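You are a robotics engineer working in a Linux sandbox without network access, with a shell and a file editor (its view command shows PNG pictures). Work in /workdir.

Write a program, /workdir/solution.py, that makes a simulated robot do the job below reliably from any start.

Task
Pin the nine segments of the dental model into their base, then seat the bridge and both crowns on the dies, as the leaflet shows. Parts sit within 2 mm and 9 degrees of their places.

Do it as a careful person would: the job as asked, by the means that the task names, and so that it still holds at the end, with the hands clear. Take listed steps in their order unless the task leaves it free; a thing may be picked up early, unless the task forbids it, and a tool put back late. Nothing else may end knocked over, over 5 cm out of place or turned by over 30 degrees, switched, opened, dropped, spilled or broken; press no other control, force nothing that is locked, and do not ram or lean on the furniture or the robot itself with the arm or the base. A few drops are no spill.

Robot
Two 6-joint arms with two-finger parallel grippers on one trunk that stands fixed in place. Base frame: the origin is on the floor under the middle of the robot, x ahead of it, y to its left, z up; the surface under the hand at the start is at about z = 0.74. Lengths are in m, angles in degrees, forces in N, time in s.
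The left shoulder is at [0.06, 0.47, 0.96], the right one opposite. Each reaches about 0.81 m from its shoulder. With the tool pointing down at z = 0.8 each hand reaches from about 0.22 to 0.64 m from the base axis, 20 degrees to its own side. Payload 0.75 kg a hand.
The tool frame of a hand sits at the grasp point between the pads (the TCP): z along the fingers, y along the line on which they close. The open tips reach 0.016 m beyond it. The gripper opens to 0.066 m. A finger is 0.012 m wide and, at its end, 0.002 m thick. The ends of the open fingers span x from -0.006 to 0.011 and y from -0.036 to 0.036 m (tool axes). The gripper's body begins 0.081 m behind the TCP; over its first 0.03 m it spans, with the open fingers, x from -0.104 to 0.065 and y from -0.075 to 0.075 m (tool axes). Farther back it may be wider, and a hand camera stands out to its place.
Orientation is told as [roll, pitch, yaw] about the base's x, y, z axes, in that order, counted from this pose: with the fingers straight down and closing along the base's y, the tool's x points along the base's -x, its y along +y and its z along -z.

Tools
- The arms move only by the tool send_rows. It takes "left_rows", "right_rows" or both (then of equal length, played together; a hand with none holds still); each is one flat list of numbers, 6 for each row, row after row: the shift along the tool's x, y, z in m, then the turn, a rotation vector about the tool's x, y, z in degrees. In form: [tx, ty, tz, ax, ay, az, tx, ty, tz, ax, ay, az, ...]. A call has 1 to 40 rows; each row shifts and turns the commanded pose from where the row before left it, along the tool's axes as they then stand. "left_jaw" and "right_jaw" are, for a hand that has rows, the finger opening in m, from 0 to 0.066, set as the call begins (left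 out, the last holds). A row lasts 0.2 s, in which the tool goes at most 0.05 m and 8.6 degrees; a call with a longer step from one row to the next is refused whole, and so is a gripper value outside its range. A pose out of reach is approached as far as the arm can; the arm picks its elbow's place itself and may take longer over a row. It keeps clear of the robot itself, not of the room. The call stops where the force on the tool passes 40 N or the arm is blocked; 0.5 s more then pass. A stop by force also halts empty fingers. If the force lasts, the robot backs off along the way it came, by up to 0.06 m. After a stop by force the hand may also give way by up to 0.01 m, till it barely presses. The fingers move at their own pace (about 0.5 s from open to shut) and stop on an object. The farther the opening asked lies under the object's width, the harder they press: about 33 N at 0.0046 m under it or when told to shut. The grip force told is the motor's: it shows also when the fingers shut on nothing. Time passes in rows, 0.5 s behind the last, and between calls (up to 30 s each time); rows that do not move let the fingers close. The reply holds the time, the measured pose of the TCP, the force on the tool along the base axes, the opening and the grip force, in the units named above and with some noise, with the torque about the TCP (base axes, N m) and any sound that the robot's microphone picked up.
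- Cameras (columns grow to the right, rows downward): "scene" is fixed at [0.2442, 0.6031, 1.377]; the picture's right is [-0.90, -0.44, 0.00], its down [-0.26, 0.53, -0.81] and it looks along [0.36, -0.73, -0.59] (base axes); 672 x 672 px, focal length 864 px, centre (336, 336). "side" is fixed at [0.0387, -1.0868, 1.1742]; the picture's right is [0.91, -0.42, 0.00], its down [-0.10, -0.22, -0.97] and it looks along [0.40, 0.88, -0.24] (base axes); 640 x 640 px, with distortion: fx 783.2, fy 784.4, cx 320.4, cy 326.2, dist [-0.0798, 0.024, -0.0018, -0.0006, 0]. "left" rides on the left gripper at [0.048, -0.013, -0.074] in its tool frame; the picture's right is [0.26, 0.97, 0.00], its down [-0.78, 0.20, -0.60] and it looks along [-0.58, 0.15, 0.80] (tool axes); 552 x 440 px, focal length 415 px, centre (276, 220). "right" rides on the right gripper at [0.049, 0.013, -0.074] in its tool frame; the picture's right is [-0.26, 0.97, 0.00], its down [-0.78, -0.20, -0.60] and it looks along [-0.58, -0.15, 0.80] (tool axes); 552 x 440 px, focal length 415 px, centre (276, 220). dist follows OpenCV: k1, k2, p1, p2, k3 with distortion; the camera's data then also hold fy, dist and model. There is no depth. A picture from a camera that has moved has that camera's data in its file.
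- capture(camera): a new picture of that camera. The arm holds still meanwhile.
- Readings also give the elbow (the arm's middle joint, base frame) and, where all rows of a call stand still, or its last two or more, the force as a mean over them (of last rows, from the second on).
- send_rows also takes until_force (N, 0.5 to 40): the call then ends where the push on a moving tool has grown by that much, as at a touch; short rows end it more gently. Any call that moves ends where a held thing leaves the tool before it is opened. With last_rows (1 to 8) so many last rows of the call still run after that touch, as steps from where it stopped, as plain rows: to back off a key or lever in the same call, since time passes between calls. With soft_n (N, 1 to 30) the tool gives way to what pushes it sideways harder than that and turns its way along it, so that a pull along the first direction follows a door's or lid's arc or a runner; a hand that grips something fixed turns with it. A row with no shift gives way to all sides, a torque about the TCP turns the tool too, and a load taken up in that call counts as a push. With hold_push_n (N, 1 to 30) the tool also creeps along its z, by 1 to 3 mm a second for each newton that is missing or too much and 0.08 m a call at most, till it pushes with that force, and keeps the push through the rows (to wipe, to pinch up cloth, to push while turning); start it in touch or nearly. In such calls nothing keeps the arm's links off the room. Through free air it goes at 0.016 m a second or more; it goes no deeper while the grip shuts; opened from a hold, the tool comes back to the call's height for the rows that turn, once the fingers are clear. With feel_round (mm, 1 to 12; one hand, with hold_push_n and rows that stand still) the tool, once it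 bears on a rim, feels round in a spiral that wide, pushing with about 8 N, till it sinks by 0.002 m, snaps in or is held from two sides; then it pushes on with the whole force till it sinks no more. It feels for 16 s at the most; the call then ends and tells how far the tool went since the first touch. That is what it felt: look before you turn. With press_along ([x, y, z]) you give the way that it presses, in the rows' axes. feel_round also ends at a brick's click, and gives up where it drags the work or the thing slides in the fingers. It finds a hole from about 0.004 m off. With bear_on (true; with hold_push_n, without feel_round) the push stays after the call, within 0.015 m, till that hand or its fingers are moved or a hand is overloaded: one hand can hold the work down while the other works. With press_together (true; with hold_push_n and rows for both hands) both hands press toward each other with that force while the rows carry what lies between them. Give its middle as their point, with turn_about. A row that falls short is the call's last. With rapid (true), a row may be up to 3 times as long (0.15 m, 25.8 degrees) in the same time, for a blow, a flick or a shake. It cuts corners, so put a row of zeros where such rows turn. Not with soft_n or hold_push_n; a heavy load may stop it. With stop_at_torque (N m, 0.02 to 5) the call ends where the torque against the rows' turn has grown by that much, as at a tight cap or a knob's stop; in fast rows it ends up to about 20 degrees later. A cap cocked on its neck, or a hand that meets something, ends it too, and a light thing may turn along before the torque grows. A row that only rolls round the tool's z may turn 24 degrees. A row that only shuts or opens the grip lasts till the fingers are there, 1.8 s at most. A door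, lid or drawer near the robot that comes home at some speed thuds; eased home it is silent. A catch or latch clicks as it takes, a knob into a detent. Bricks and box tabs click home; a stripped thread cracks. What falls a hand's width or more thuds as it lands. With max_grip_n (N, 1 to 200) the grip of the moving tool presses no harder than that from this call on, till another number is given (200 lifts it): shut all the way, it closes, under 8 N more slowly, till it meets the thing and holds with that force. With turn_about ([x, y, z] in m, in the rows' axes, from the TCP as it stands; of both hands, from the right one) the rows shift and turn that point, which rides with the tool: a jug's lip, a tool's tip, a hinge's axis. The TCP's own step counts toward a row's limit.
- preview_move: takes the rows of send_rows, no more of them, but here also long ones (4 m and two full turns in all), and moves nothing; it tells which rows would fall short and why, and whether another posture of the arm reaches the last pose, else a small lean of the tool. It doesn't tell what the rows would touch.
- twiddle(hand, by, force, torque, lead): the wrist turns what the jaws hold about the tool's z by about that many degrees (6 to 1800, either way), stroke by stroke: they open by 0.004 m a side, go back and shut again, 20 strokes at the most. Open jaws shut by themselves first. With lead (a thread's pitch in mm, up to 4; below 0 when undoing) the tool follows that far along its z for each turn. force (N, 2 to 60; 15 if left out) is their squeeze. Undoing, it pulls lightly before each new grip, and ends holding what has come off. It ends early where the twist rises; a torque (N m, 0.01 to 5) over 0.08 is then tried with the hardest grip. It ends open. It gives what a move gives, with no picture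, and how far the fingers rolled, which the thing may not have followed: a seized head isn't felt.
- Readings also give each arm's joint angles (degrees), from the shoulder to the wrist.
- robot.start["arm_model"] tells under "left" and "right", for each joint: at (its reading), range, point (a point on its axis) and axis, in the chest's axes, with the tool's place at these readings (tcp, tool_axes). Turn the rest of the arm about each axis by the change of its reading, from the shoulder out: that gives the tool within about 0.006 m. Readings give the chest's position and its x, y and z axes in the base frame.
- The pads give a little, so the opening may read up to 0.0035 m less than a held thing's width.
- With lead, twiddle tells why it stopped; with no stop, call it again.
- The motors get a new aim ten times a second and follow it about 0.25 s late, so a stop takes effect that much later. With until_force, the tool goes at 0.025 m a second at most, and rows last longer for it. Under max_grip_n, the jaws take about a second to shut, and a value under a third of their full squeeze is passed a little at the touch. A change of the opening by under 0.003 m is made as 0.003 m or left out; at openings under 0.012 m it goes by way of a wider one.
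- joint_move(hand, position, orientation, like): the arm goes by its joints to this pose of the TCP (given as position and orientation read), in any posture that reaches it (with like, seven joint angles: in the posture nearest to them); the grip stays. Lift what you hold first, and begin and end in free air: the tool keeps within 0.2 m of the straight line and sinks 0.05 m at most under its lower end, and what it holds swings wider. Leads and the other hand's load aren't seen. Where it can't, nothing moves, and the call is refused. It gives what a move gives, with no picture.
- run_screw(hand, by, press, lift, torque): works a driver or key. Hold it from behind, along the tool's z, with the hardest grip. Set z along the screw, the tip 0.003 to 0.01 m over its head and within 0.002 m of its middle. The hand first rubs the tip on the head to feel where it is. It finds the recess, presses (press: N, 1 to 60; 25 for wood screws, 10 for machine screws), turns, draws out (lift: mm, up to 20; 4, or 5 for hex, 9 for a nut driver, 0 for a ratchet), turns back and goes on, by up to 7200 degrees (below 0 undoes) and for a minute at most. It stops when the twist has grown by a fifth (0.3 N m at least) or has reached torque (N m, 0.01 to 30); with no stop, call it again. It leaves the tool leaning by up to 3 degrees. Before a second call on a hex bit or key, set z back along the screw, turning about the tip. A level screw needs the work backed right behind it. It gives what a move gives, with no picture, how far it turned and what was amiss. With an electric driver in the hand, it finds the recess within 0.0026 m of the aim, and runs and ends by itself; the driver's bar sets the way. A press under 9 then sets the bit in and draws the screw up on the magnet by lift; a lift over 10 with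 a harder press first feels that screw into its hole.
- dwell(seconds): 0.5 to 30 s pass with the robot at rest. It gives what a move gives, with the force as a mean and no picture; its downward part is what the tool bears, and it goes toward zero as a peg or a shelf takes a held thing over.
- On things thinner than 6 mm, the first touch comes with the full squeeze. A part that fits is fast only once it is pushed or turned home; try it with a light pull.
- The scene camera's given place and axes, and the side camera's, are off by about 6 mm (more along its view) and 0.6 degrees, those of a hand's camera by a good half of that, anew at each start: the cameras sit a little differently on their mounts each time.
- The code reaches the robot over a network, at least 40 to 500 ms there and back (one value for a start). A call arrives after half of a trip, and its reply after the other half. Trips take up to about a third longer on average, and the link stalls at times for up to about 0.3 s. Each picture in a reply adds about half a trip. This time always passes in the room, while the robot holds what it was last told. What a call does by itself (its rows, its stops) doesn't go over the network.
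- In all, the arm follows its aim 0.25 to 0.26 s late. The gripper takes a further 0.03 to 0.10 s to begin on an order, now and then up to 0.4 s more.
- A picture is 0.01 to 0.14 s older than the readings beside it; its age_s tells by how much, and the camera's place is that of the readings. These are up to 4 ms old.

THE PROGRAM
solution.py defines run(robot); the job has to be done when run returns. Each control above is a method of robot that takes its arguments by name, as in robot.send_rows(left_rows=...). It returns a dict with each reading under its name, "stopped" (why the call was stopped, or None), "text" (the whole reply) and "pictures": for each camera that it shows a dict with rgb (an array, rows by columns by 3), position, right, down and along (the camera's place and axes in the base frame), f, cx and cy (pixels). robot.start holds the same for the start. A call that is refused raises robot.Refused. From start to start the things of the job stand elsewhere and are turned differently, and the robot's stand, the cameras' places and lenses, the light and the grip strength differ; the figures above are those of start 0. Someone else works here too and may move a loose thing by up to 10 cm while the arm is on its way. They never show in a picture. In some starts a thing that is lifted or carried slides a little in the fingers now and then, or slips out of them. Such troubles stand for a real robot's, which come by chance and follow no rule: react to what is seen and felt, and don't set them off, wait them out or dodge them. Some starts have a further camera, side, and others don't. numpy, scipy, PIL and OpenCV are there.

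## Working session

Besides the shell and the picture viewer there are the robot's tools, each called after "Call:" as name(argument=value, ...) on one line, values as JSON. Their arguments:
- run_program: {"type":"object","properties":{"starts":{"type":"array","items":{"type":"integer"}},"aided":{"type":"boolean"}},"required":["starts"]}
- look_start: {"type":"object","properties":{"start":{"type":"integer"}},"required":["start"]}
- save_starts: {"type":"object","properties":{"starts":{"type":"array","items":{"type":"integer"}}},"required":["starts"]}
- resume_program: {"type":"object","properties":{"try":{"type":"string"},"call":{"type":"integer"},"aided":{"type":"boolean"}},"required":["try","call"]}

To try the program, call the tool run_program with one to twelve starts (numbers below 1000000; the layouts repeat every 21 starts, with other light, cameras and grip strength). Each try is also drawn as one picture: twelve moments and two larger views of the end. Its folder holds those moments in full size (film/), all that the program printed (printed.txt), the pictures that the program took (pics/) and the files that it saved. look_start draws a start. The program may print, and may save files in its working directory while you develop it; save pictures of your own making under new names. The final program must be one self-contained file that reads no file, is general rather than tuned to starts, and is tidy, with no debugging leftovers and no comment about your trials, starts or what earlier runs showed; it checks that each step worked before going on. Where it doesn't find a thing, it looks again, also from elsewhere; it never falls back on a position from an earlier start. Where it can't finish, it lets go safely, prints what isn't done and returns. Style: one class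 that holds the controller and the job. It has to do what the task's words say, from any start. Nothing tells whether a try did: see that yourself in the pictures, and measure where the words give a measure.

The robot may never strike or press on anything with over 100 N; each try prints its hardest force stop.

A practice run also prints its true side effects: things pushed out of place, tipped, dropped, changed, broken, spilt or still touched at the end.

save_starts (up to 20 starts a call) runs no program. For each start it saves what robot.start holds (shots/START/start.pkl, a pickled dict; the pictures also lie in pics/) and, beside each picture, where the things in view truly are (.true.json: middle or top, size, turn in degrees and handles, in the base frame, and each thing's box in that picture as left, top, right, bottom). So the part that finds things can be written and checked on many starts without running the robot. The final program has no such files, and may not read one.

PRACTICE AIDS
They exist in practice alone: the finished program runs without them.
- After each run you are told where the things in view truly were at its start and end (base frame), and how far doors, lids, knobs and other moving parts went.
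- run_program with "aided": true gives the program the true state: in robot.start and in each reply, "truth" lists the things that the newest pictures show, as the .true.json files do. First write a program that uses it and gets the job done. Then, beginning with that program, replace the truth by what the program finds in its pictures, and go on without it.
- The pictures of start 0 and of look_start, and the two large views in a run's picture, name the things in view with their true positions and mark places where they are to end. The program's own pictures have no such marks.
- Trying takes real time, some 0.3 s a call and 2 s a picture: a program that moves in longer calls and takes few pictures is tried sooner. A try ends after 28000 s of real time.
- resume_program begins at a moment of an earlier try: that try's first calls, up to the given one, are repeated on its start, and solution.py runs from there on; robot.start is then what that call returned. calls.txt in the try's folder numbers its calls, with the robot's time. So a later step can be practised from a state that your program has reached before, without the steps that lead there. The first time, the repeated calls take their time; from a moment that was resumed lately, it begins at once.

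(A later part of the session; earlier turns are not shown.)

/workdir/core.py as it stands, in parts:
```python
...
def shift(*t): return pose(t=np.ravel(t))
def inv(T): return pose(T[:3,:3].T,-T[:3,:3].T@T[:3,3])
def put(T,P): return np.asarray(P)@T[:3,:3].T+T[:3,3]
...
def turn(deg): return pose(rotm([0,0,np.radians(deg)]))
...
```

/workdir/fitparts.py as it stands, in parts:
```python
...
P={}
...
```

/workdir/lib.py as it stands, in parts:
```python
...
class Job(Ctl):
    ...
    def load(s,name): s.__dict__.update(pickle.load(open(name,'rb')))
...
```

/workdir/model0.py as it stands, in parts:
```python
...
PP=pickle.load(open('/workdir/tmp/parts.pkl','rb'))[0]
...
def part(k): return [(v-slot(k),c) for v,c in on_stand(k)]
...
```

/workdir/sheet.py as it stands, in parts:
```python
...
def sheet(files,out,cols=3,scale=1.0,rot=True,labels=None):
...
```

```bash
cd /workdir && cat fitparts.py && cat model0.py && cat reach.py reach2.py && cat fitring.py top.py crop.py sheet.py
```

```text
from vis0 import *
from edge import *
import sys
np.set_printoptions(precision=2,suppress=True,linewidth=200)
NS=int(sys.argv[1]) if len(sys.argv)>1 else 10; PH=float(sys.argv[2]) if len(sys.argv)>2 else 0.5
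P={}
def par(n,v,sd=3): P[n]=[v,sd]
for n,v in dict(w0=7,w1=7,h1=9.5,w2=4.5,h2=14,ch0=14,ch1=15.5,cr0=0.8,sh=20.5,st=0.7,sr=0.75).items(): par(n,v,1 if v>1 else .3)
for i,(z,r) in enumerate([(0,.7),(.3,.97),(.6,1),(.88,.85),(1,.55)]): par(f'tz{i}',z,0.001 if i in(0,4) else .1); par(f'tr{i}',r,0.001 if i==2 else .2)
POS={'premolar':-71.5,'purple':-36.2,'molar':-0.5,'blue':37.6,'bare':71.3,'red':-64.3,'front':-15.5,'canine':30.7,'green':64.8}
LEN={'premolar':15.5,'purple':7,'molar':16,'blue':10.5,'bare':7,'red':10.5,'canine':7,'green':13}
for k,x in POS.items():
    par(k+'.x',x); par(k+'.y',0,0.001 if k!='front' else 3)
    if k!='front':
        par(k+'.len',LEN[k]); par(k+'.a0',0.06,.3); par(k+'.a1',-0.06,.3)
        if k in('premolar','molar'): par(k+'.bow',0,1)
for i,a in enumerate(np.linspace(-0.85,0.85,7)):
    par(f'front.sx{i}',20*np.sin(a),0.001 if i==3 else (0.3 if 0<i<6 else 3)); par(f'front.sy{i}',20*(1-np.cos(a))-3,0.001 if i==3 else 2); par(f'front.sa{i}',-a,.2 if i in(0,6) else 0.05)
P['front.y'][0]=0
TEETH={'premolar':[(-3.7,0,3.5,4.3,8.5,0),(3.7,0,3.5,4.3,8.5,0)],'molar':[(-2.5,0,5,5.3,8,0)],'canine':[(0,0,3.7,3.8,9.5,0)],
 'front':[(20*np.sin(a),20*(1-np.cos(a))-3,w,3.2,9,-a) for a,w in((-.72,3.2),(-.36,4.1),(.05,4.1),(.4,3.2),(.72,3.7))]}
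for k,L in TEETH.items():
    for i,t in enumerate(L):
        for n,v in zip('xyabhr',t): par(f'{k}.t{i}{n}',v,0.1 if n=='r' else 2)
DIES={'purple':(0,1.9,2.4,3.2,3.9),'blue':(0,3.5,3.5,4.7,4.7),'red':(0,3.5,3.5,4.7,4.7),'green':(1,3.5,3.5,4.7,4.7)}
for k,t in DIES.items():
    for n,v in zip(('dx','da','db','ca','cb'),t): par(f'{k}.{n}',v,2)
    par(k+'.dy',0,0.5); par(k+'.dr',0,0.05)
def ring(x,y,a,b,z,r,n=12,ph=0.5):
    t=(np.arange(n)+ph)*2*np.pi/n; u,v=a*np.cos(t),b*np.sin(t); return np.c_[x+u*np.cos(r)+v*np.sin(r),y-u*np.sin(r)+v*np.cos(r),np.full(n,z)]
def build(p,k):
    prof=np.array([(-p['w0'],0),(p['w0'],0),(-p['w1'],p['h1']),(p['w1'],p['h1']),(-p['w2'],p['h2']),(p['w2'],p['h2'])])
    if k=='front': S=[(p[f'front.sx{i}'],p[f'front.sy{i}'],p[f'front.sa{i}']) for i in range(7)]
    else:
        S=[(-p[k+'.len']/2,0,p[k+'.a0']),(p[k+'.len']/2,0,p[k+'.a1'])]
        if k+'.bow' in p: S.insert(1,(0,-p[k+'.bow'],(S[0][2]+S[1][2])/2))
    sec=[np.c_[x+prof[:,0]*np.sin(a),y+prof[:,0]*np.cos(a),prof[:,1]] for x,y,a in S]
    V=[np.vstack(s) for s in zip(sec,sec[1:])]; C=['tan']*len(V)
    for i in range(len(TEETH.get(k,[]))):
        x,y,a,b,h,r=[p[f'{k}.t{i}{n}'] for n in 'xyabhr']
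        V.append(np.vstack([ring(x,y,a*p[f'tr{j}'],b*p[f'tr{j}'],p['h2']+h*p[f'tz{j}'],r,NS,PH) for j in range(5)])); C.append('tan')
    if k in DIES:
        x,y,a,b,ca,cb,r=[p[f'{k}.{n}'] for n in('dx','dy','da','db','ca','cb','dr')]
        V.append(np.vstack([ring(x,y,ca*p['cr0'],cb*p['cr0'],p['ch0'],r),ring(x,y,ca,cb,p['ch1'],r)])); C.append('tan')
        V.append(np.vstack([ring(x,y,a,b,p['ch1'],r,16),ring(x,y,a-p['sr'],b-p['sr'],p['sh'],r,16)])); C.append(k)
    return [v+[p[k+'.x'],p[k+'.y'],0] for v in V],C
names=list(P); x0=np.array([P[n][0] for n in names],float); sd=np.array([P[n][1] for n in names])
GROUP={'right':['premolar','purple','molar','blue','bare'],'left':['red','front','canine','green']}
STAND={'right':([0.39,-0.207,0.762],-81),'left':([0.406,0.166,0.762],-53)}
def centres(p,h):
    M=np.zeros((440,552),np.uint8)
def initcam(c,p):
    R,t=campose(c); o,yaw=STAND[c['hand']]; Z=Rot.from_euler('z',yaw,degrees=True).as_matrix(); R=Z.T@R; t=Z.T@(t-o)*1e3
    im=c['rgb'].astype(np.float32); m=(((im@np.array(FEAT['tan'],np.float32))>35)*2.-0.7).astype(np.float32); m[im.max(2)<45]=0
    best=None
    for roll in np.radians([-4,-2,0,2,4]):
      for sc in (0.92,1,1.08):
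        R2=R@rod([0,0,1],roll); M=np.zeros((440,552),np.float32); t2=t+R[:,2]*(1-sc)*110
        for k in GROUP[c['hand']]:
            for v in build(p,k)[0]:
                if ((v-t2)@R2)[:,2].min()>20: cv2.fillConvexPoly(M,cv2.convexHull(pr(c,R2,t2,v).astype(np.int32)),1)
        r=cv2.matchTemplate(cv2.copyMakeBorder(m,70,70,70,70,0,value=0),M,cv2.TM_CCORR); _,v,_,(u,w)=cv2.minMaxLoc(r)
        if best is None or v>best[0]: best=(v,R2@rod([0,1,0],-(u-70)/415)@rod([1,0,0],(w-70)/415),t2)
    return best[1:]
if __name__=='__main__':
    C=[c for c in caps('runs/009_start5') if 0.76<c['tag'][0][2]<0.78]
    x=x0.copy()
    try:
        pp,cams=pickle.load(open('tmp/parts.pkl','rb')); x=np.array([pp.get(n,v) for n,v in zip(names,x0)]); RN=[3,2,2,2,1.5,1.5,1.5]
    except FileNotFoundError:
        cams=[initcam(c,dict(zip(names,x))) for c in C]; RN=[14,12,10,8,7,6,5,4,4,3,3,2,2,2]
    for c in C:
        c['img']=c['rgb'].astype(np.float32); g=cv2.GaussianBlur(c['img'].max(2),(0,0),1.5)
    BB={'premolar':-71.3,'bare':71.2,'red':-64.4,'green':64.4}
    for it,rng in enumerate(RN):
        p=dict(zip(names,x)); M={k:build(p,k) for k in POS}; V={k:np.vstack(M[k][0]) for k in POS}; dV={k:np.zeros(V[k].shape+(len(x),)) for k in POS}
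        for j,n in enumerate(names):
            q=dict(p); q[n]+=1e-4
            for k in ([n.split('.')[0]] if '.' in n else POS): dV[k][...,j]=(np.vstack(build(q,k)[0])-V[k])/1e-4
        N=len(x)+6*len(C); A=np.zeros((N,N)); b=np.zeros(N); tot=[]; draw=[]
        for ci,c in enumerate(C):
            R,t=cams[ci]; ks=[k for k in GROUP[c['hand']] if ((V[k]-t)@R)[:,2].min()>25]
            VV=np.vstack([V[k] for k in ks]); D=np.concatenate([dV[k] for k in ks]); cl=sum([M[k][1] for k in ks],[])
            i0,i1,tt,n,pc=outline([pr(c,R,t,v) for k in ks for v in M[k][0]],cl)
            X=VV[i0]*(1-tt[:,None])+VV[i1]*tt[:,None]; uv=pr(c,R,t,X); W=np.array([FEAT[cl[i]] for i in pc],np.float32)
            o,g,outc=search(c['img'],uv,n,W,rng)
            ok=(g>14)&(uv>4).all(1)&(uv<[547,435]).all(1)&((outc[:,2]-outc[:,0]>6)|(outc.max(1)>60))
            w=ok/(1+(o/(0.25*rng+0.1))**2)**2; Xc=(X-t)@R
            Jc=c['f']/Xc[:,2:]*np.c_[n,-(n*Xc[:,:2]).sum(1)/Xc[:,2]]
            Jx=Jc@R.T; Js=np.einsum('ni,nij->nj',Jx,D[i0]*(1-tt[:,None,None])+D[i1]*tt[:,None,None])
            J=np.c_[Js*(it>=3 or len(RN)<10),-Jx,np.cross(Jc,Xc)]; idx=np.r_[np.arange(len(x)),len(x)+6*ci+np.arange(6)]
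            A[np.ix_(idx,idx)]+=J.T@(J*w[:,None]); b[idx]+=J.T@(w*o); tot.append(o[ok]); draw.append((uv,ok))
        A[np.arange(len(x)),np.arange(len(x))]+=1/sd**2; b[:len(x)]+=(x0-x)/sd**2
        for k,v in BB.items():
            i,j=V[k][:,0].argmin(),V[k][:,0].argmax(); J=(dV[k][i,0]+dV[k][j,0])/2; A[:len(x),:len(x)]+=np.outer(J,J)*1e3; b[:len(x)]+=J*1e3*(v-(V[k][i,0]+V[k][j,0])/2)
        A[np.arange(len(x),N),np.arange(len(x),N)]+=np.tile([.01,.01,.01,100,100,100],len(C))
        d=np.linalg.solve(A,b); x+=d[:len(x)]
        cams=[(R@Rot.from_rotvec(e[3:]).as_matrix(),t+e[:3]) for (R,t),e in zip(cams,d[len(x):].reshape(-1,6))]
        print(it,rng,'med',np.median(np.abs(np.concatenate(tot))).round(3),'worst',np.sort([np.median(np.abs(o)) for o in tot if len(o)])[-3:])
    p=dict(zip(names,x)); pickle.dump((p,cams),open('tmp/parts.pkl','wb'))
    last=''
    for n in names:
        k=n.split('.')[0] if '.' in n else ''
        if k!=last: print('\n'+k,np.ptp(V[k],axis=0),(V[k].max(0)+V[k].min(0))/2,end=' ')
        last=k; print('%s=%.2f'%(n.split('.')[-1],p[n]),end=' ')
    from sheet import sheet
    ims=[]
    for ci in (2,4,8,18,31,45):
        im=cv2.resize(C[ci]['rgb'][...,::-1],None,fx=2,fy=2,interpolation=cv2.INTER_CUBIC)
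        for (u,v),k in zip(*draw[ci]): cv2.circle(im,(int((u*2+.5)*8),int((v*2+.5)*8)),6,(0,255,0) if k else (0,0,255),-1,cv2.LINE_AA,3)
        ims.append(im[80:780,200:900])
    sheet(ims,'tmp/a.png',3,0.9)
import sys,pickle,numpy as np
_a=sys.argv; sys.argv=['x']
import fitparts as fp
sys.argv=_a
PP=pickle.load(open('/workdir/tmp/parts.pkl','rb'))[0]
def on_stand(k): return list(zip(*fp.build(PP,k)))
def slot(k): return np.array([PP[k+'.x'],PP[k+'.y'],0])
def part(k): return [(v-slot(k),c) for v,c in on_stand(k)]
GROUP=fp.GROUP
from lib import *
import json,glob
def layout(n):
    t={}
    for f in glob.glob(f'shots/{n}/pics/*.true.json'): t.update(truth(json.load(open(f))['things']))
    P=lambda k,z:shift(t[k]['centre'][0]*1e3,t[k]['centre'][1]*1e3,z)@turn(t[k]['yaw'])
    return {'left stand':P('die standL',762),'right stand':P('die standR',762),'tile':P('mixing tile',746)}
B=shift(545,-30.5,783.7)
def margin(h,T): return 605.9-np.linalg.norm(T[:3,3]-199.7*T[:3,2]-[60,470*SIDE[h],960])
if __name__=='__main__':
  L=[layout(n) for n in range(21)]
  for n in L: print(*[np.r_[n[k][:2,3],np.degrees(np.arctan2(n[k][1,0],n[k][0,0]))].round().astype(int) for k in n],end='; ')
  print()
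  for k in ORDER+['gold','white','bridge']:
    h='left' if HOME.get(k)=='left stand' else 'right'; out=[]
    S=B@seat({'gold':'blue','white':'green','bridge':'bare'}.get(k,k)); z=17 if k in ORDER else 4; S=S@shift(0,0,0 if k in ORDER else 15)
    for l in L:
        P=l[HOME[k]]@shift(slot(k)) if k in ORDER else l['tile']@shift({'gold':-45,'white':45,'bridge':0}[k],0,0)@turn(90*(k=='bridge'))
        for t in range(15,75,5):
            A=[]
            for a in range(0,360,5):
                R=aim(a,t); G=pose(R,[0,0,z]-R@[8,0,16.5])
                if min(margin(h,P@G),margin(h,S@G))>22: A.append(a)
            if len(A)>=2: out.append('%d:%d'%(t,np.degrees(np.angle(np.exp(1j*np.radians(A)).sum()))%360)); break
        else: out.append('X')
    print(k,'seat yaw %.0f'%np.degrees(np.arctan2(S[1,0],S[0,0])),*out)
from reach import *
L=[layout(n) for n in range(21)]
for k in ['green','red','gold','white']:
    h='left' if HOME.get(k)=='left stand' else 'right'; print(k)
    S=B@seat({'gold':'blue','white':'green','bridge':'bare'}.get(k,k)); z=17 if k in ORDER else 4; S=S@shift(0,0,0 if k in ORDER else 15)
    for t in (35,45,55):
      out=[]
      for l in L:
        P=l[HOME[k]]@shift(slot(k)) if k in ORDER else l['tile']@shift({'gold':-45,'white':45,'bridge':0}[k],0,0)
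        out.append(max((min(margin(h,P@G),margin(h,S@G)),a) for a in range(0,360,3) for R in [aim(a,t)] for G in [pose(R,[0,0,z]-R@[8,0,16.5])]))
      print('  ',t,*['%d:%d'%o for o in out])
from lib import *
from vis0 import caps
from sheet import sheet
H=HOLES-[0,0.15,0]; views=[]
def pnp(p,T):
    B=spots(p); B=B[B[:,2]>90,:2]; L=[]
    for roll in (-6,-3,0,3,6):
        Tr=T@turn(roll); U=p.px(put(Tr,H))
        for d in (B[:,None]-U[::3]).reshape(-1,2): L.append((np.exp(-(np.linalg.norm((U+d)[:,None]-B,axis=2).min(1)/6)**2).sum(),swing(p,d)@Tr))
    L.sort(key=lambda l:-l[0]); r=max((fit(p,l[1],np.diag([30,30,30,.2,.2,.2])**2,(),H,(),(20,14,10,6,4,3,2,2)) for l in L[:12]),key=lambda r:r[3]); p.marks=[]; return r
P=[(Pic(c),shift(530,-17,795)) for c in caps('runs/009_start5')[29:34]]+[(Pic(l[4]['pictures']['right']),shift(535,-20,795)) for l in pickle.load(open('runs/017_start0/log.pkl','rb')) if l[0]=='cap' and str(l[2]).startswith('base')]
for p,B in P:
    T,A,g,n=pnp(p,inv(p.given)@B); print(n,end=' ')
    if n>=34: views.append((p,T))
def inset(V,d):
    e=np.roll(V,-1,0)-V; n=np.c_[e[:,1],-e[:,0]]/np.linalg.norm(e,axis=1)[:,None]; m=np.roll(n,1,0); return V-d*(n+m)/(1+(n*m).sum(1))[:,None]
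def ring(x):
    V=x[:10].reshape(5,2); V=np.vstack([V,V[::-1]*[1,-1]]); return np.vstack([np.c_[inset(V,d),np.full(10,z)] for d,z in ((x[13],x[10]),(0,x[11]),(x[14],x[12]))])
x=np.array([41,33.5,30,43.5,13,43.5,-25,32.5,-42.5,15.5,-12,-14,-18,1.5,0.5]); x0=x.copy()
for rng in (10,8,6,4,3,2,2,2):
    J=[];r=[]
    for p,T in views:
        V=put(T,ring(x)); uv=p.px(V); i,a,n,L=hull(uv); e=np.repeat(np.arange(len(i)),np.maximum(L//3,0).astype(int)); t=np.random.rand(len(e))[:,None]; f=lambda x:(lambda u:u[i[e]]*(1-t)+u[np.roll(i,-1)[e]]*t)(p.px(put(T,ring(x))))
        U=f(x); ok=(U>8).all(1)&(U<p.size-9).all(1); o,g=search(p.img,U,n[e],np.tile(np.float32(FEAT['blue']),(len(U),1)),rng); w=np.sqrt(ok*(g>25))/(1+(o/(0.3*rng+.1))**2)
        J.append(np.array([((f(x+d*1e-3)-U)*n[e]).sum(1)/1e-3 for d in np.eye(15)]).T*w[:,None]); r.append(o*w); p.marks=[(U,w>0.7)]
    J=np.vstack(J+[np.eye(15)*.3]); r=np.concatenate(r+[(x0-x)*.3]); x=x+np.linalg.lstsq(J,r,rcond=None)[0]
print(x,np.abs(r[r!=0]).mean()); print(H[:,:2].round(2).tolist())
ims=[]
for p,T in views[1:]: draw(p,'tmp/c.png',1); ims.append(cv2.imread('tmp/c.png'))
sheet(ims,'tmp/a.png',3,1)
from core import *
from sheet import sheet
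ims=[]
for n in range(0,40,2):
    s=pickle.load(open(f'shots/{n}/start.pkl','rb')); p=Pic(s['pictures']['scene']); Y,X=np.mgrid[0:230,0:400]
    uv=p.px(put(inv(p.given),np.stack([760-2.*Y,400-2.*X,np.full(X.shape,755.)],-1))).astype(np.float32)
    ims.append(cv2.remap(p.rgb[...,::-1],uv[...,0],uv[...,1],cv2.INTER_LINEAR))
sheet(ims,'tmp/a.png',4,1,rot=False,labels=[str(n) for n in range(0,40,2)])
print(p.given[:3,3],[k for k in s['pictures']['scene']])
import sys,cv2
from sheet import sheet
import os
out,cols,sc,x0,y0,x1,y1=sys.argv[1:8]; F=sys.argv[8:]; ims=[]
for f in F:
    im=cv2.imread(f)[::-1,::-1]; k=im.shape[1]/552; ims.append(cv2.resize(im[int(int(y0)*k):int(int(y1)*k),int(int(x0)*k):int(int(x1)*k)],None,fx=float(sc)/k,fy=float(sc)/k,interpolation=cv2.INTER_CUBIC if float(sc)>=k else cv2.INTER_AREA))
sheet(ims,out,int(cols),1,rot=False,labels=[os.path.basename(f)[:-4] for f in F])
import cv2,numpy as np,sys,os
def sheet(files,out,cols=3,scale=1.0,rot=True,labels=None):
    ims=[]
    for i,f in enumerate(files):
        im=cv2.imread(f) if isinstance(f,str) else f.copy()
        if rot: im=np.ascontiguousarray(im[::-1,::-1])
        if scale!=1: im=cv2.resize(im,None,fx=scale,fy=scale,interpolation=cv2.INTER_CUBIC if scale>1 else cv2.INTER_AREA)
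        lab=labels[i] if labels else (os.path.basename(f)[:-4] if isinstance(f,str) else str(i))
        cv2.putText(im,lab,(5,18),0,0.55,(0,255,255),1,cv2.LINE_AA); ims.append(im)
    h=max(i.shape[0] for i in ims);w=max(i.shape[1] for i in ims)
    ims=[cv2.copyMakeBorder(i,0,h-i.shape[0],0,w-i.shape[1],0) for i in ims]
    while len(ims)%cols: ims.append(np.zeros_like(ims[0]))
    cv2.imwrite(out,np.vstack([np.hstack(ims[i:i+cols]) for i in range(0,len(ims),cols)]))
if __name__=='__main__':
    sheet(sys.argv[4:],sys.argv[1],int(sys.argv[2]),float(sys.argv[3]))
```

```bash
cd /workdir && cat runs/017_start0/solution.py; echo ------; cat runs/018_start0/solution.py; echo -----; cat solution.py; ls runs/018_start0 runs/018_start0/pics; cat runs/018_start0/printed.txt | head -60; python3 -c "
import json
print(json.dumps(json.load(open('shots/0/pics/000_scene.true.json'))['things'])[:5000])"
```

```text
import sys; sys.path.insert(0,'/workdir')
from lib import *
def run(robot):
    c=Job(robot); h='right'; c.begin([h]); k='blue'; st=HOME[k]
    R=aim(200,33); G=pose(R,[0,0,15.8]-R@[8.0,0,16.5]); W=lambda z:shift(0,0,z)@c.at(st)@shift(slot(k))@G
    c.move(h,W(45),via=[W(90)],jaw=22); p=c.cap(h,'a'); c.observe(p,st,True); draw(p,'d_a.png')
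    c.near(h,W(12),tol=1); c.observe(c.cap(h,'b'),st)
    print(c.near(h,W(0),n=6)); c.observe(c.cap(h,'c'),st); print('grip err',gap(W(0),c.tool(h)))
    c.grip[k]=inv(c.tool(h))@c.at(st)@shift(slot(k)); c.jaw(h,0,n=6,max_grip_n=20); c.where[k]=h; T0=c.tool(h)
    c.grip[k],g=c.inhand(c.cap(h,'e'),k)
    for z in (5,10,16,28):
        c.move(h,shift(0,0,z)@T0,pace=3); p=c.cap(h,f'g{z}'); c.grip[k],g=c.inhand(p,k); print(c.w(h),c.last[h+'_wrist_force'])
    B=spots(p); T=inv(c.view(p,st)); D=np.c_[(B[:,:2]-p.c)/p.f,np.ones(len(B))]@T[:3,:3].T; X=T[:3,3]-D*T[2,3]/D[:,2:]-slot(k); print('stand holes',X[np.linalg.norm(X,axis=1)<12])
    V=lambda z:shift(0,0,z)@c.at('base')@seat(k)@inv(c.grip[k])
    c.move(h,V(40),via=[shift(0,0,80)@T0,V(70)]); p=c.cap(h,'h40'); c.grip[k],g=c.inhand(p,k); c.observe(p,'base'); draw(p,'d_h40.png')
    c.near(h,V(22),tol=1); p=c.cap(h,'h22'); c.grip[k],g=c.inhand(p,k); c.observe(p,'base'); draw(p,'d_h22.png')
    c.near(h,V(15),tol=1); p=c.cap(h,'h15'); c.grip[k],g=c.inhand(p,k); c.observe(p,'base'); draw(p,'d_h15.png')
    c.dump(); c.save()
------
import sys; sys.path.insert(0,'/workdir')
from lib import *
def run(robot):
    c=Job(robot); c.load('/workdir/runs/017_start0/state.pkl'); h='right'; o='left'; k='blue'
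    c.jaw(o,30); c.calibrate(o); t=put(c.at('base')@seat(k),[0,0,12])
    for d in (310,240):
        c.move(o,watch(c,o,t,-75,33,d),jaw=66); p=c.cap(o,f'o{d}'); p.hide+=[put(inv(c.tool(o)@c.cam[o])@c.tool(h)@c.grip[k],v) for v,_ in part(k)]; c.observe(p,'base',d>300); draw(p,f'd_{p.tag}.png')
    V=lambda z,x=0,y=0:c.at('base')@seat(k)@shift(x,y,z)@inv(c.grip[k])
    def both(tag):
        p=c.cap(h,tag); c.inhand(p,k); c.cap(o,tag); e=gap(V(0)@c.grip[k],c.tool(h)@c.grip[k]); print('   ',tag,'at',e[:3],np.degrees(e[3:]),'F',c.last[h+'_wrist_force'],c.last['t'])
    c.near(h,V(13),n=6); both('a13')
    for z in (11,9,7,5,2,0,-2):
        c.move(h,V(z),pace=1); both(f'a{z}')
    c.jaw(h,16); both('open'); c.move(h,V(20),pace=3); both('up')
    c.dump(); c.save()
-----
import sys; sys.path.insert(0,'/workdir')
from lib import *
def run(robot):
    c=Job(robot); h='right'; out={}
    c.jm('left',pose(aim(0,0),[300,250,950])); T0=pose(aim(42,33),[535,-15,880]); c.jm(h,T0); q0=c.qc[h].copy()
    band=np.radians([.8,2,.8,.5,.5,.5]); up=lambda z:ik(h,shift(0,0,z)@T0)-q0
    def rows(q,n,**kw):
        a=c.qc[h]; c.send(h,[a+(q-a)*(i+1)/n for i in range(n)],hold=1,pace=45,**kw)
    full=np.radians([1.6,-3,-1.8,2,3,-2])
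    plans={'all2':(full,lambda q:rows(q,2)),'all6':(full,lambda q:rows(q,6)),'all1':(full,lambda q:rows(q,1)),'alljm':(full,lambda q:c.jm(h,fk(h,q))),
           'vert2':(up(12)+band*[0,-1,-1,0,1,0],lambda q:rows(q,2)),'vert8':(up(12)+band*[0,-1,-1,0,1,0],lambda q:rows(q,8)),'vertjm':(up(12)+band*[0,-1,-1,0,1,0],lambda q:c.jm(h,fk(h,q))),
           'allsoft':(full,lambda q:rows(q,2,until_force=30))}
    for name,(v,go) in plans.items():
        L=[];t=c.last['t']
        for i in range(11):
            go(q0+v); go(q0); L.append((c.q(h),put(c.T(h),[0,0,0]),put(c.T(h),[20,0,38])))
        Q,A,B=[np.array(x)[1:] for x in zip(*L)]; out[name]=L
        print(name,'t %.1f'%((c.last['t']-t)/22),'e',np.degrees(q0-Q.mean(0)),'sd',np.degrees(Q.std(0)),'tcp',A.std(0),'tip',B.std(0))
    pickle.dump(out,open('out.pkl','wb'))
runs/018_start0:
calls.txt
d_o240.png
d_o310.png
film
film.png
log.pkl
pics
printed.txt
solution.py
state.pkl

runs/018_start0/pics:
050_right.json
050_right.png
053_left.json
053_left.png
055_left.json
055_left.png
058_left.json
058_left.png
066_right.json
066_right.png
067_left.json
067_left.png
070_right.json
070_right.png
071_left.json
071_left.png
073_right.json
073_right.png
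074_left.json
074_left.png
077_right.json
077_right.png
078_left.json
078_left.png
080_right.json
080_right.png
081_left.json
081_left.png
083_right.json
083_right.png
084_left.json
084_left.png
087_right.json
087_right.png
088_left.json
088_left.png
090_right.json
090_right.png
091_left.json
091_left.png
094_right.json
094_right.png
095_left.json
095_left.png
097_right.json
097_right.png
098_left.json
098_left.png
calib left [ 48.16 -13.15 -74.54 -36.59   0.    75.24] [ 49.98 -15.78 -71.15 -36.8    0.18  75.17] 1.0 0.10219837725162506
o310 base good 0.22 8 innov [  2.11  17.74 -45.74] [ 3.66  5.17 10.14] pose [537.83 -36.45 788.39   0.85] dq [0. 0. 0. 0. 0. 0.]
o240 base good 0.06 2 innov [0.87 1.62 0.45] [-0.5   0.91  0.83] pose [537.83 -36.45 788.39   0.85] dq [0. 0. 0. 0. 0. 0.]
a13 blue in hand 0.80 82 [0.14 0.01 0.13] [-0.18  0.33 -0.21] sd [0.3  0.05 0.22 0.36 1.55 0.37]
    a13 at [ 1.47  1.42 12.2 ] [ 0.28 -0.49 -0.19] F [-1.5, -0.3, -1.6] 62.5
a11 blue in hand 0.81 83 [ 0.05 -0.03  0.04] [-0.24  0.41 -0.21] sd [0.29 0.05 0.22 0.35 1.47 0.37]
    a11 at [1.89 0.42 8.71] [0.47 0.02 0.01] F [-3.7, -4.1, 1.4] 68.2
a9 blue in hand 0.82 84 [0.21 0.01 0.18] [-0.33  0.58 -0.3 ] sd [0.29 0.05 0.22 0.36 1.47 0.37]
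    a9 at [-0.12 -1.72  9.42] [-0.03  0.16  0.41] F [-2.1, -1.7, 1.1] 71.5
a7 blue in hand 0.79 80 [-0.24 -0.49  0.25] [-1.96  1.84 -0.81] sd [0.3  0.05 0.25 0.37 1.61 0.38]
    a7 at [-0.28 -0.2   8.5 ] [-0.09  0.07 -0.08] F [-0.1, 0.4, 2.9] 74.4
a5 blue in hand 0.79 81 [-0.36 -0.5   0.23] [-1.96  1.1  -0.77] sd [0.31 0.05 0.25 0.38 1.61 0.38]
    a5 at [-0.46  0.56  6.13] [ 0.22  0.38 -0.07] F [2.4, 2.3, 2.4] 76.5
a2 blue in hand 0.80 80 [-1.35 -0.68  0.32] [-2.78  4.84 -2.07] sd [0.28 0.05 0.28 0.4  1.61 0.39]
    a2 at [0.21 0.29 3.69] [-0.02 -0.01 -0.01] F [-4.9, -4.8, 1.2] 78.7
a0 blue in hand 0.86 87 [-0.41 -0.43  0.26] [-1.93  1.7  -2.4 ] sd [0.28 0.05 0.24 0.38 1.51 0.39]
    a0 at [-1.02 -0.32  1.99] [ 0.01  0.22 -0.29] F [-1.4, -1.1, 1.9] 81.6
a-2 blue in hand 0.77 78 [-0.43 -0.83  0.15] [-2.88  0.59 -1.98] sd [0.34 0.05 0.28 0.42 1.73 0.42]
    a-2 at [-1.14  0.33 -1.58] [-0.28  0.14 -0.07] F [-3.7, -1.9, 1.7] 85.1
open blue in hand 0.40 49 [-1.96 -0.58  1.66] [ 1.25 -2.38  0.95] sd [0.85 0.17 0.39 0.63 2.49 0.84]
    open at [ 0.94  0.03 -3.46] [-0.34 -0.38  0.08] F [-1.6, -0.9, 1.9] 86.9
up blue in hand 0.02 2 [ 0.   -0.1   0.01] [0.02 0.04 0.31] sd [ 1000.     684.61   994.95 41940.58 56466.72  7778.82]
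    up at [-0.16  0.34 19.1 ] [-0.07 -0.1  -0.32] F [1.8, 1.8, -4.1] 91.2
[{"name": "front teeth segment", "centre": [0.59, 0.203, 0.768], "size": [0.042, 0.02, 0.034], "yaw": -57.0, "tilt": 0, "foot_top_z": [0.751, 0.785], "box": [170, 521, 194, 571]}, {"name": "canine segment", "centre": [0.613, 0.162, 0.768], "size": [0.008, 0.014, 0.034], "yaw": -57.0, "tilt": 0, "foot_top_z": [0.751, 0.785], "box": [178, 494, 194, 516]}, {"name": "premolar segment", "centre": [0.5, -0.177, 0.768], "size": [0.017, 0.014, 0.033], "yaw": -85.0, "tilt": 0, "foot_top_z": [0.751, 0.784], "box": [420, 331, 435, 355]}, {"name": "blue die", "centre": [0.51, -0.286, 0.767], "size": [0.012, 0.014, 0.032], "yaw": -85.0, "tilt": 0, "foot_top_z": [0.751, 0.782], "box": [445, 287, 458, 305]}, {"name": "green die", "centre": [0.632, 0.133, 0.767], "size": [0.014, 0.014, 0.032], "yaw": -57.0, "tilt": 0, "foot_top_z": [0.751, 0.782], "box": [179, 469, 194, 491]}, {"name": "purple die", "centre": [0.503, -0.212, 0.767], "size": [0.008, 0.014, 0.032], "yaw": -85.0, "tilt": 0, "foot_top_z": [0.751, 0.782], "box": [430, 319, 442, 336]}, {"name": "bare ridge segment", "centre": [0.513, -0.319, 0.763], "size": [0.008, 0.014, 0.025], "yaw": -85.0, "tilt": 0, "foot_top_z": [0.751, 0.776], "box": [452, 277, 464, 291]}, {"name": "red die", "centre": [0.561, 0.242, 0.767], "size": [0.012, 0.014, 0.032], "yaw": -57.0, "tilt": 0, "foot_top_z": [0.751, 0.782], "box": [176, 579, 194, 602]}, {"name": "back molar segment", "centre": [0.507, -0.248, 0.767], "size": [0.017, 0.014, 0.033], "yaw": -85.0, "tilt": 0, "foot_top_z": [0.751, 0.784], "box": [436, 302, 451, 322]}, {"name": "gold crown", "centre": [0.598, -0.21, 0.75], "size": [0.01, 0.01, 0.008], "yaw": -87.0, "tilt": 0, "foot_top_z": [0.746, 0.754], "box": [360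, 318, 368, 327]}, {"name": "white crown", "centre": [0.603, -0.3, 0.75], "size": [0.01, 0.01, 0.008], "yaw": -87.0, "tilt": 0, "foot_top_z": [0.746, 0.754], "box": [384, 283, 392, 291]}, {"name": "silver bridge", "centre": [0.601, -0.255, 0.75], "size": [0.026, 0.01, 0.008], "yaw": 3.0, "tilt": 0, "foot_top_z": [0.746, 0.754], "box": [366, 299, 385, 310]}, {"name": "die stand", "centre": [0.507, -0.248, 0.751], "size": [0.18, 0.048, 0.022], "yaw": -85.0, "tilt": 0, "foot_top_z": [0.74, 0.762], "box": [403, 278, 474, 376]}, {"name": "die stand", "centre": [0.596, 0.187, 0.751], "size": [0.18, 0.048, 0.022], "yaw": -57.0, "tilt": 0, "foot_top_z": [0.74, 0.762], "box": [156, 466, 216, 639]}, {"name": "mixing tile", "centre": [0.6, -0.255, 0.743], "size": [0.13, 0.048, 0.006], "yaw": -87.0, "tilt": 0, "foot_top_z": [0.74, 0.746], "box": [341, 279, 409, 341]}]
```

View /workdir/start0/pics/000_scene.png

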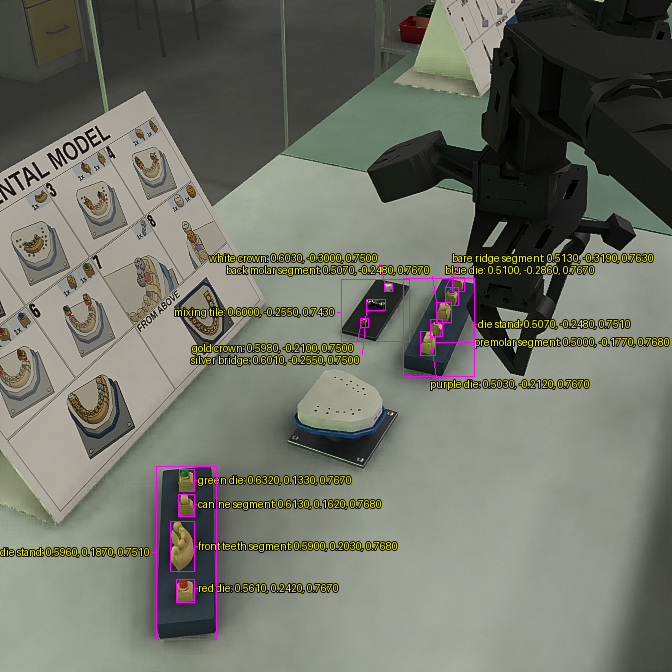

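```bash
cd /workdir && ls runs && python3 sheet.py tmp/a.png 3 1 runs/018_start0/pics/066_right.png runs/018_start0/pics/067_left.png runs/018_start0/pics/097_right.png runs/017_start0/d_baseright0.png runs/017_start0/d_baseright1.png runs/018_start0/pics/098_left.png && ls runs/009_start5/pics | grep png | tr '\n' ' '; cat runs/009_start5/solution.py
```

```text
003_start0
004_start2
005_start0
006_start0
007_start0
008_start0
009_start5
010_start0
011_start0
012_start0
013_start0
014_start0
015_start0
015_start2
015_start5
016_start0
017_start0
018_start0
019_start0
000_left.png 000_right.png 000_scene.png 000_side.png 008_right.png 012_right.png 015_right.png 021_right.png 025_right.png 028_right.png 034_right.png 038_right.png 041_right.png 047_right.png 051_right.png 054_right.png 060_right.png 064_right.png 067_right.png 073_right.png 077_right.png 080_right.png 086_right.png 090_right.png 093_right.png 099_right.png 103_right.png 106_right.png 112_right.png 115_right.png 119_right.png 125_right.png 128_right.png 138_right.png 144_right.png 149_right.png 155_right.png 161_right.png 168_left.png 171_left.png 174_left.png 180_left.png 183_left.png 186_left.png 192_left.png 195_left.png 198_left.png 204_left.png 207_left.png 210_left.png 216_left.png 219_left.png 224_left.png 228_left.png 231_left.png 237_left.png 240_left.png 243_left.png 248_left.png 254_left.png 257_left.png 262_left.png 265_left.png 271_left.png import sys; sys.path.insert(0,'/workdir')
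from dev import *
def run(robot):
    x=X(robot); x.quiet=True
    T=truth(robot.start)
    sync(x,'left',[0.33,0.3,0.98],tool(0,0)); sync(x,'right',[0.36,-0.3,0.98],tool(0,0))
    def tour(h,names,views):
        for az,tilt,flip in views:
            for n in names:
                c=np.mean([T[k]['centre'] for k in n.split('+')],0); c[2]=0.772 if c[2]>0.76 else 0.75
                view(x,h,c,0.1,az,tilt,flip,zmin=0.797 if c[2]>0.76 else 0.785)
            names=names[::-1]
    R=['premolar segment+purple die','back molar segment+purple die','blue die+bare ridge segment']
    tour('right',R,[(0,0,False),(0,25,False),(45,15,False),(90,0,False),(90,25,False),(150,0,False),(180,20,False),(0,30,True),(90,30,True),(-40,10,False),(-90,10,False)])
    tour('right',['gold crown+silver bridge','white crown+silver bridge'],[(0,20,False),(70,20,False),(20,30,True)])
    x.note('x','right',x.last)
    jpath(x,'right',solve(ideal('right'),np.array([0.45,-0.2,0.93]),tool(40,30,True),x.qc['right']))
    B=[0.545,-0.028,0.795]
    for az,t,f in ((45,30,True),(10,38,True),(80,35,True),(45,45,True),(45,20,False),(0,35,False),(90,30,False)):
        view(x,'right',B,0.11,az,t,f,zmin=0.808)
    jpath(x,'right',solve(ideal('right'),np.array([0.36,-0.3,0.98]),tool(0,0),x.qc['right']))
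    L=['red die+front teeth segment','front teeth segment','canine segment+green die']
    tour('left',L,[(0,0,False),(0,25,False),(-45,15,False),(-90,0,False),(-90,25,False),(-150,0,False),(180,20,False),(0,30,True),(-90,30,True),(40,10,False),(90,10,False)])
    x.save()
```

View /workdir/tmp/a.png

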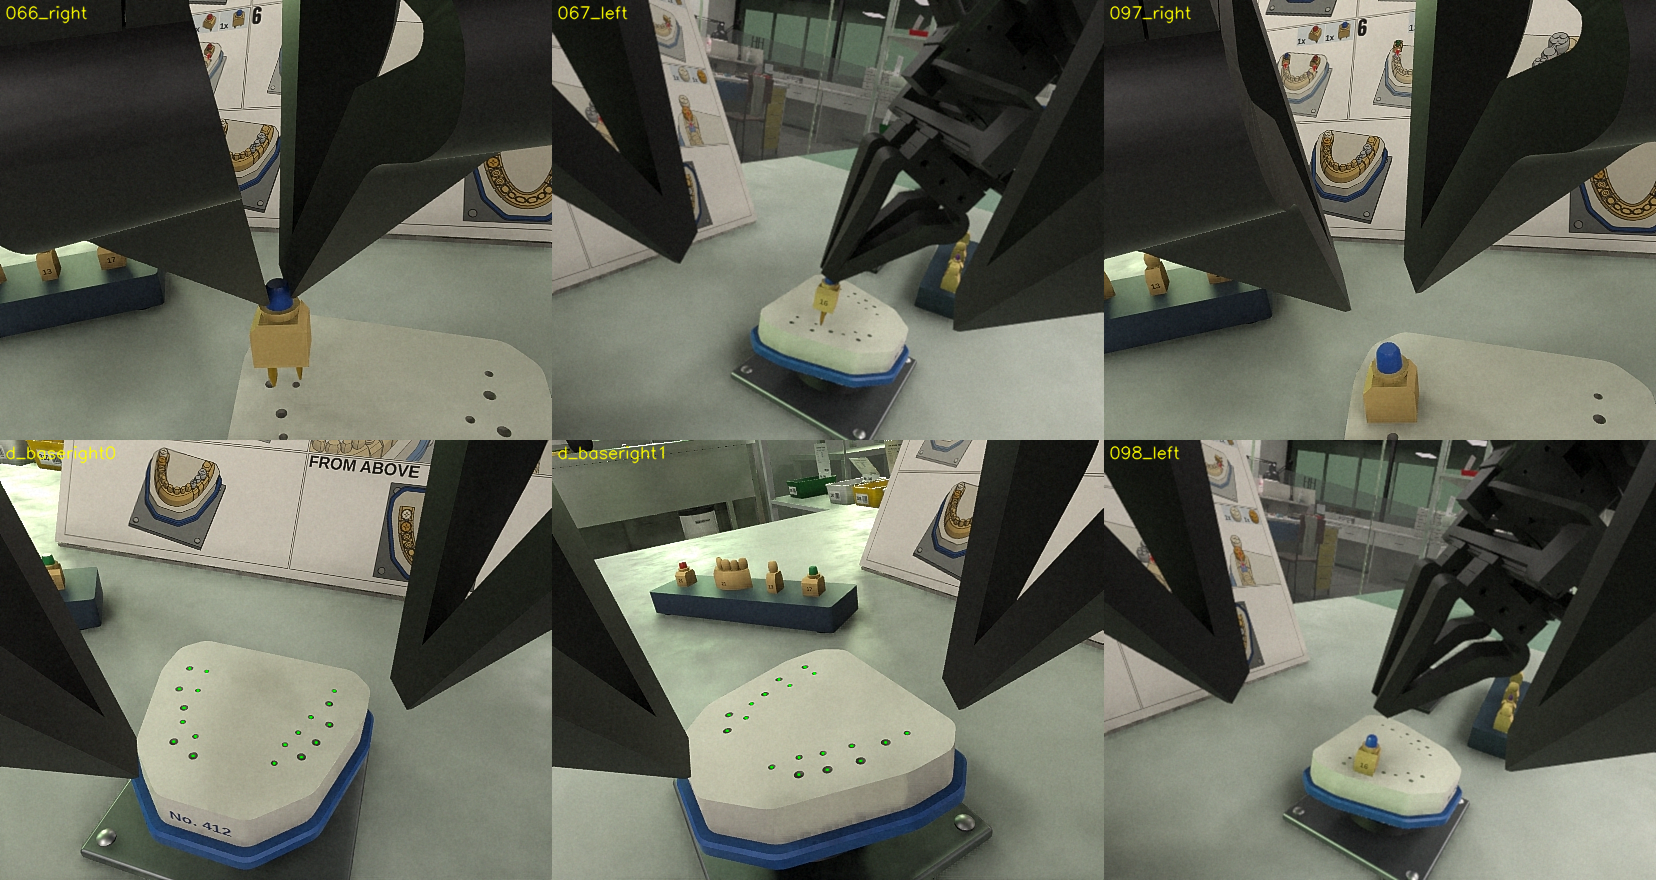

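```bash
cd /workdir && python3 - <<'E'
import cv2,numpy as np
from sheet import sheet
F=['runs/009_start5/pics/%03d_right.png'%i for i in (103,106,112,115,119,125)]
sheet(F,'tmp/a.png',3,1.1)
E
```

```text
(no output)
```

View /workdir/tmp/a.png

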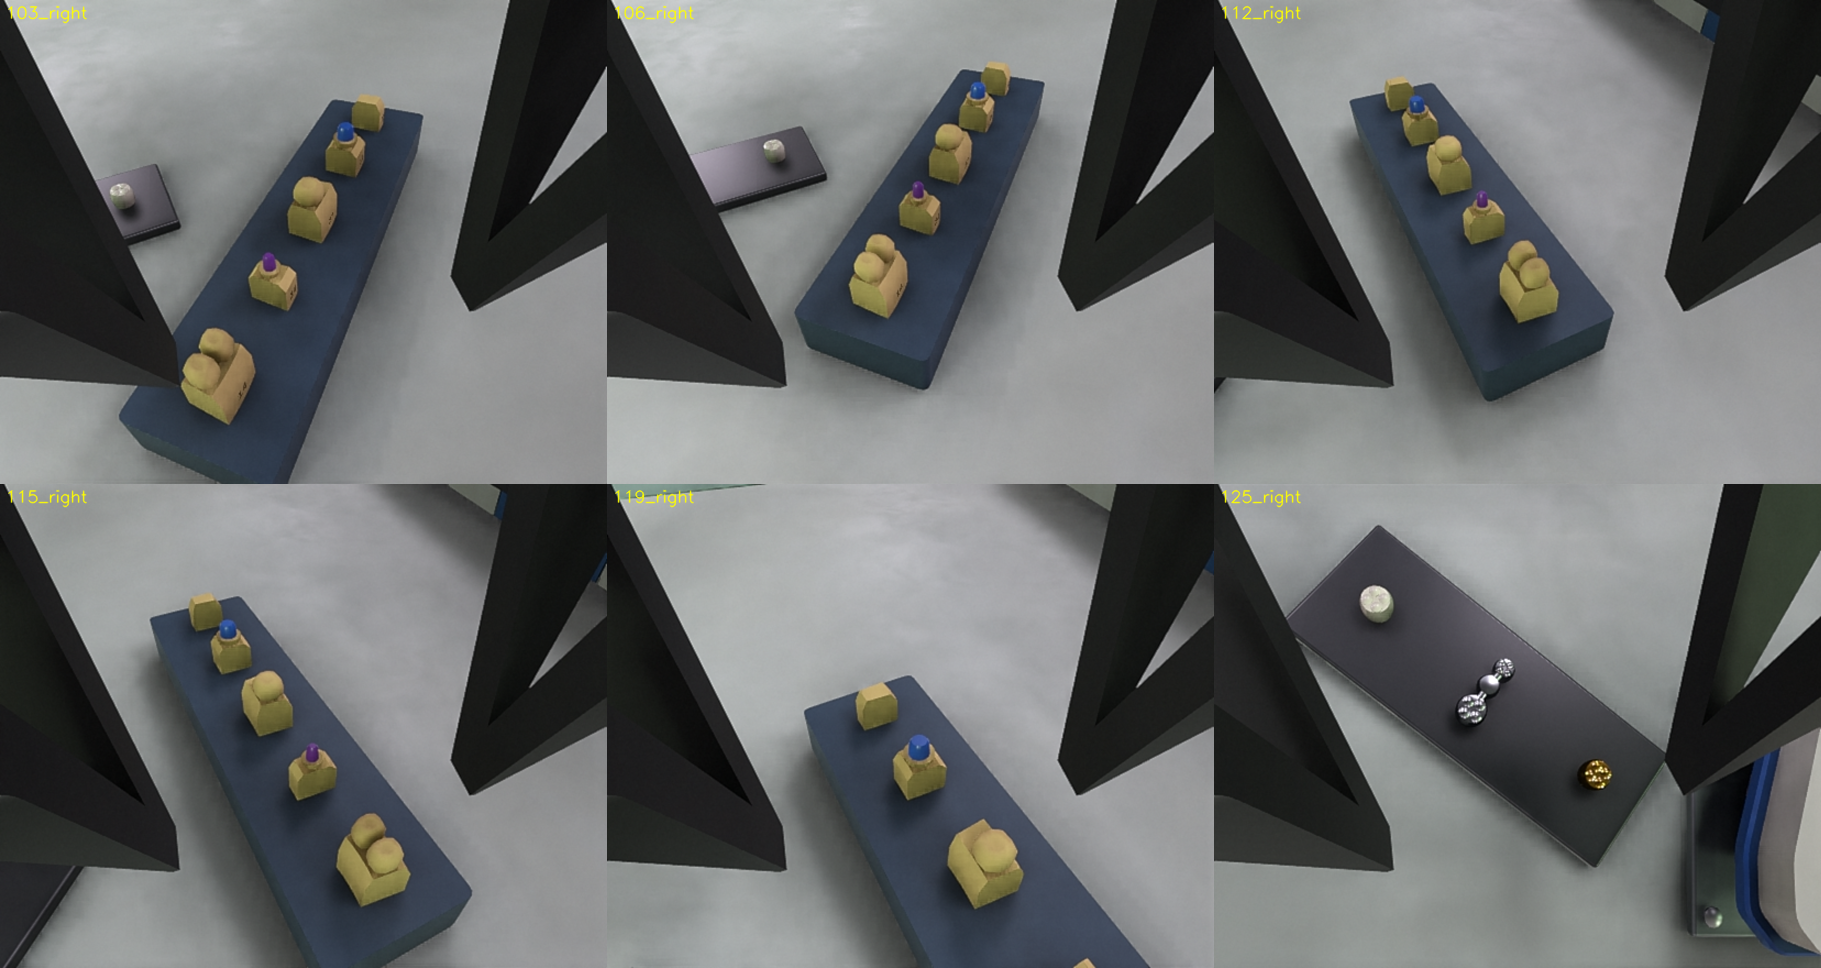

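```bash
cd /workdir && cat runs/019_start0/printed.txt | head -12; cat > seats.py <<'E'
from lib import *
from model0 import PP
from scipy.optimize import least_squares
H={'front':[(-22.69,10.03),(-17.51,-15.0)],'canine':[(-19.26,18.44),(-14.99,12.8)],'premolar':[(-3.9,22.39),(-10.31,19.68)],'blue':[(4.77,28.56),(6.21,21.66)],'green':[(17.3,30.32),(17.81,23.27)],'purple':[(-12.43,-22.52),(-9.18,-16.24)],'bare':[(-5.01,-25.75),(-2.59,-19.08)],'red':[(4.45,-28.48),(5.98,-21.57)],'molar':[(14.89,-26.51),(22.64,-27.04)]}
S={}
for k in ('canine','blue','green','purple','bare','red'):
    a,b=np.array(H[k]); S[k]=np.r_[(a+b)/2,np.degrees(np.arctan2(*(b-a)[::-1]))-90]
def ends(k,s):
    T=shift(s[0],s[1],0)@turn(s[2]); P=[v for v,c in part(k) if len(v)==12]
    return put(T,P[0][:2])[:,:2],put(T,P[-1][6:8])[:,:2]
chain=['green','blue','premolar','canine','front','purple','bare','red','molar']
def joint(a,b):
    e=ends(a,S[a])[1]; f=ends(b,S[b])[0]; u=(e[1]-e[0])/np.linalg.norm(e[1]-e[0]); n=np.array([u[1],-u[0]]); return np.r_[(f-e)@n,((f-e)@u).mean()]
for k,s0 in (('premolar',(-7,21,-157)),('front',(-22,-3,-76)),('molar',(19,-27,-4))):
    i=chain.index(k); a,b=np.array(H[k]); 
    def f(s):
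        S[k]=s; r=[joint(chain[i-1],k)-[.4,.4,0]]
        if i<8: r.append(joint(k,chain[i+1])-[.4,.4,0])
        else: r.append([(s[2]+3.9)*1,*(s[:2]-(a+b)/2-[0,-.1])*.5])
        return np.concatenate(r)
    S[k]=least_squares(f,s0).x
for a,b in zip(chain,chain[1:]): print(a,b,joint(a,b))
for k in chain: print(k,S[k],put(inv(shift(*S[k][:2],0)@turn(S[k][2])),np.c_[H[k],[0,0]])[:,:2].ravel())
print({k:round(v,2) for k,v in PP.items() if '.' not in k or k.endswith(('.x','.y'))})
E
python3 seats.py
```

```text
all2 t 1.2 e [-0.14 -0.52 -0.17 -0.21 -0.31  0.41] sd [0.11 0.28 0.58 0.22 0.35 0.24] tcp [0.96 1.24 0.92] tip [0.99 1.22 0.92]
all6 t 2.0 e [-0.34 -0.55 -0.25 -0.15 -0.2   0.26] sd [0.06 0.15 0.22 0.19 0.15 0.15] tcp [0.47 0.55 0.82] tip [0.53 0.55 0.83]
all1 t 1.2 e [-0.17 -0.56 -0.19 -0.18 -0.27  0.36] sd [0.12 0.14 0.28 0.25 0.18 0.26] tcp [0.75 0.7  0.66] tip [0.72 0.7  0.66]
alljm t 0.9 e [-0.2  -0.6   0.01 -0.23 -0.43  0.29] sd [0.05 0.08 0.17 0.18 0.22 0.14] tcp [0.27 0.31 0.25] tip [0.33 0.31 0.26]
vert2 t 1.2 e [-0.11 -0.65 -0.16 -0.03 -0.15  0.1 ] sd [0.03 0.2  0.4  0.25 0.23 0.17] tcp [0.86 0.61 0.83] tip [0.91 0.67 0.84]
vert8 t 2.4 e [-0.08 -0.62 -0.17  0.12 -0.16 -0.13] sd [0.02 0.13 0.24 0.13 0.12 0.06] tcp [0.5  0.55 0.76] tip [0.58 0.6  0.77]
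vertjm t 0.8 e [-0.03 -0.53 -0.12 -0.16 -0.32  0.1 ] sd [0.02 0.05 0.1  0.18 0.12 0.12] tcp [0.25 0.33 0.22] tip [0.3  0.4  0.22]
allsoft t 2.7 e [-0.39 -0.49 -0.29 -0.11 -0.24  0.4 ] sd [0.1  0.24 0.48 0.19 0.34 0.24] tcp [0.75 1.11 0.78] tip [0.81 1.09 0.78]
green blue [0.66 0.4  0.06]
blue premolar [0.67 0.21 0.03]
premolar canine [0.65 0.23 0.  ]
canine front [ 0.58  0.15 -0.04]
front purple [0.51 0.28 0.08]
purple bare [0.6  0.43 0.03]
bare red [ 0.73  0.4  -0.1 ]
red molar [ 0.54  0.28 -0.02]
green [  17.55   26.8  -175.86] [-0.   -3.53  0.    3.53]
blue [   5.49   25.11 -168.21] [ 0.   -3.52  0.    3.52]
premolar [  -7.09   20.92 -156.76] [-3.51 -0.1   3.45 -0.13]
canine [ -17.12   15.62 -142.87] [ 0.   -3.54  0.    3.54]
front [-23.14  -2.76 -75.61] [-12.28   3.62  13.25   2.42]
purple [-10.8  -19.38 -27.36] [-0.   -3.54 -0.    3.54]
bare [ -3.8  -22.41 -19.94] [-0.   -3.55  0.    3.55]
red [  5.21 -25.02 -12.48] [ 0.   -3.54  0.    3.54]
molar [ 18.69 -26.8   -3.93] [-3.81  0.03  3.96  0.03]
{'w0': np.float64(6.76), 'w1': np.float64(6.79), 'h1': np.float64(10.17), 'w2': np.float64(4.69), 'h2': np.float64(14.14), 'ch0': np.float64(14.0), 'ch1': np.float64(15.06), 'cr0': np.float64(0.8), 'sh': np.float64(19.8), 'st': np.float64(0.7), 'sr': np.float64(0.46), 'tz0': np.float64(-0.0), 'tr0': np.float64(0.81), 'tz1': np.float64(0.35), 'tr1': np.float64(1.01), 'tz2': np.float64(0.66), 'tr2': np.float64(1.0), 'tz3': np.float64(0.95), 'tr3': np.float64(0.76), 'tz4': np.float64(1.0), 'tr4': np.float64(0.59), 'premolar.x': np.float64(-71.38), 'premolar.y': np.float64(0.0), 'purple.x': np.float64(-35.9), 'purple.y': np.float64(-0.0), 'molar.x': np.float64(0.01), 'molar.y': np.float64(0.0), 'blue.x': np.float64(37.76), 'blue.y': np.float64(-0.0), 'bare.x': np.float64(71.19),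 'bare.y': np.float64(0.0), 'red.x': np.float64(-64.4), 'red.y': np.float64(-0.0), 'front.x': np.float64(-16.27), 'front.y': np.float64(2.81), 'canine.x': np.float64(30.16), 'canine.y': np.float64(0.0), 'green.x': np.float64(64.41), 'green.y': np.float64(-0.0)}
```

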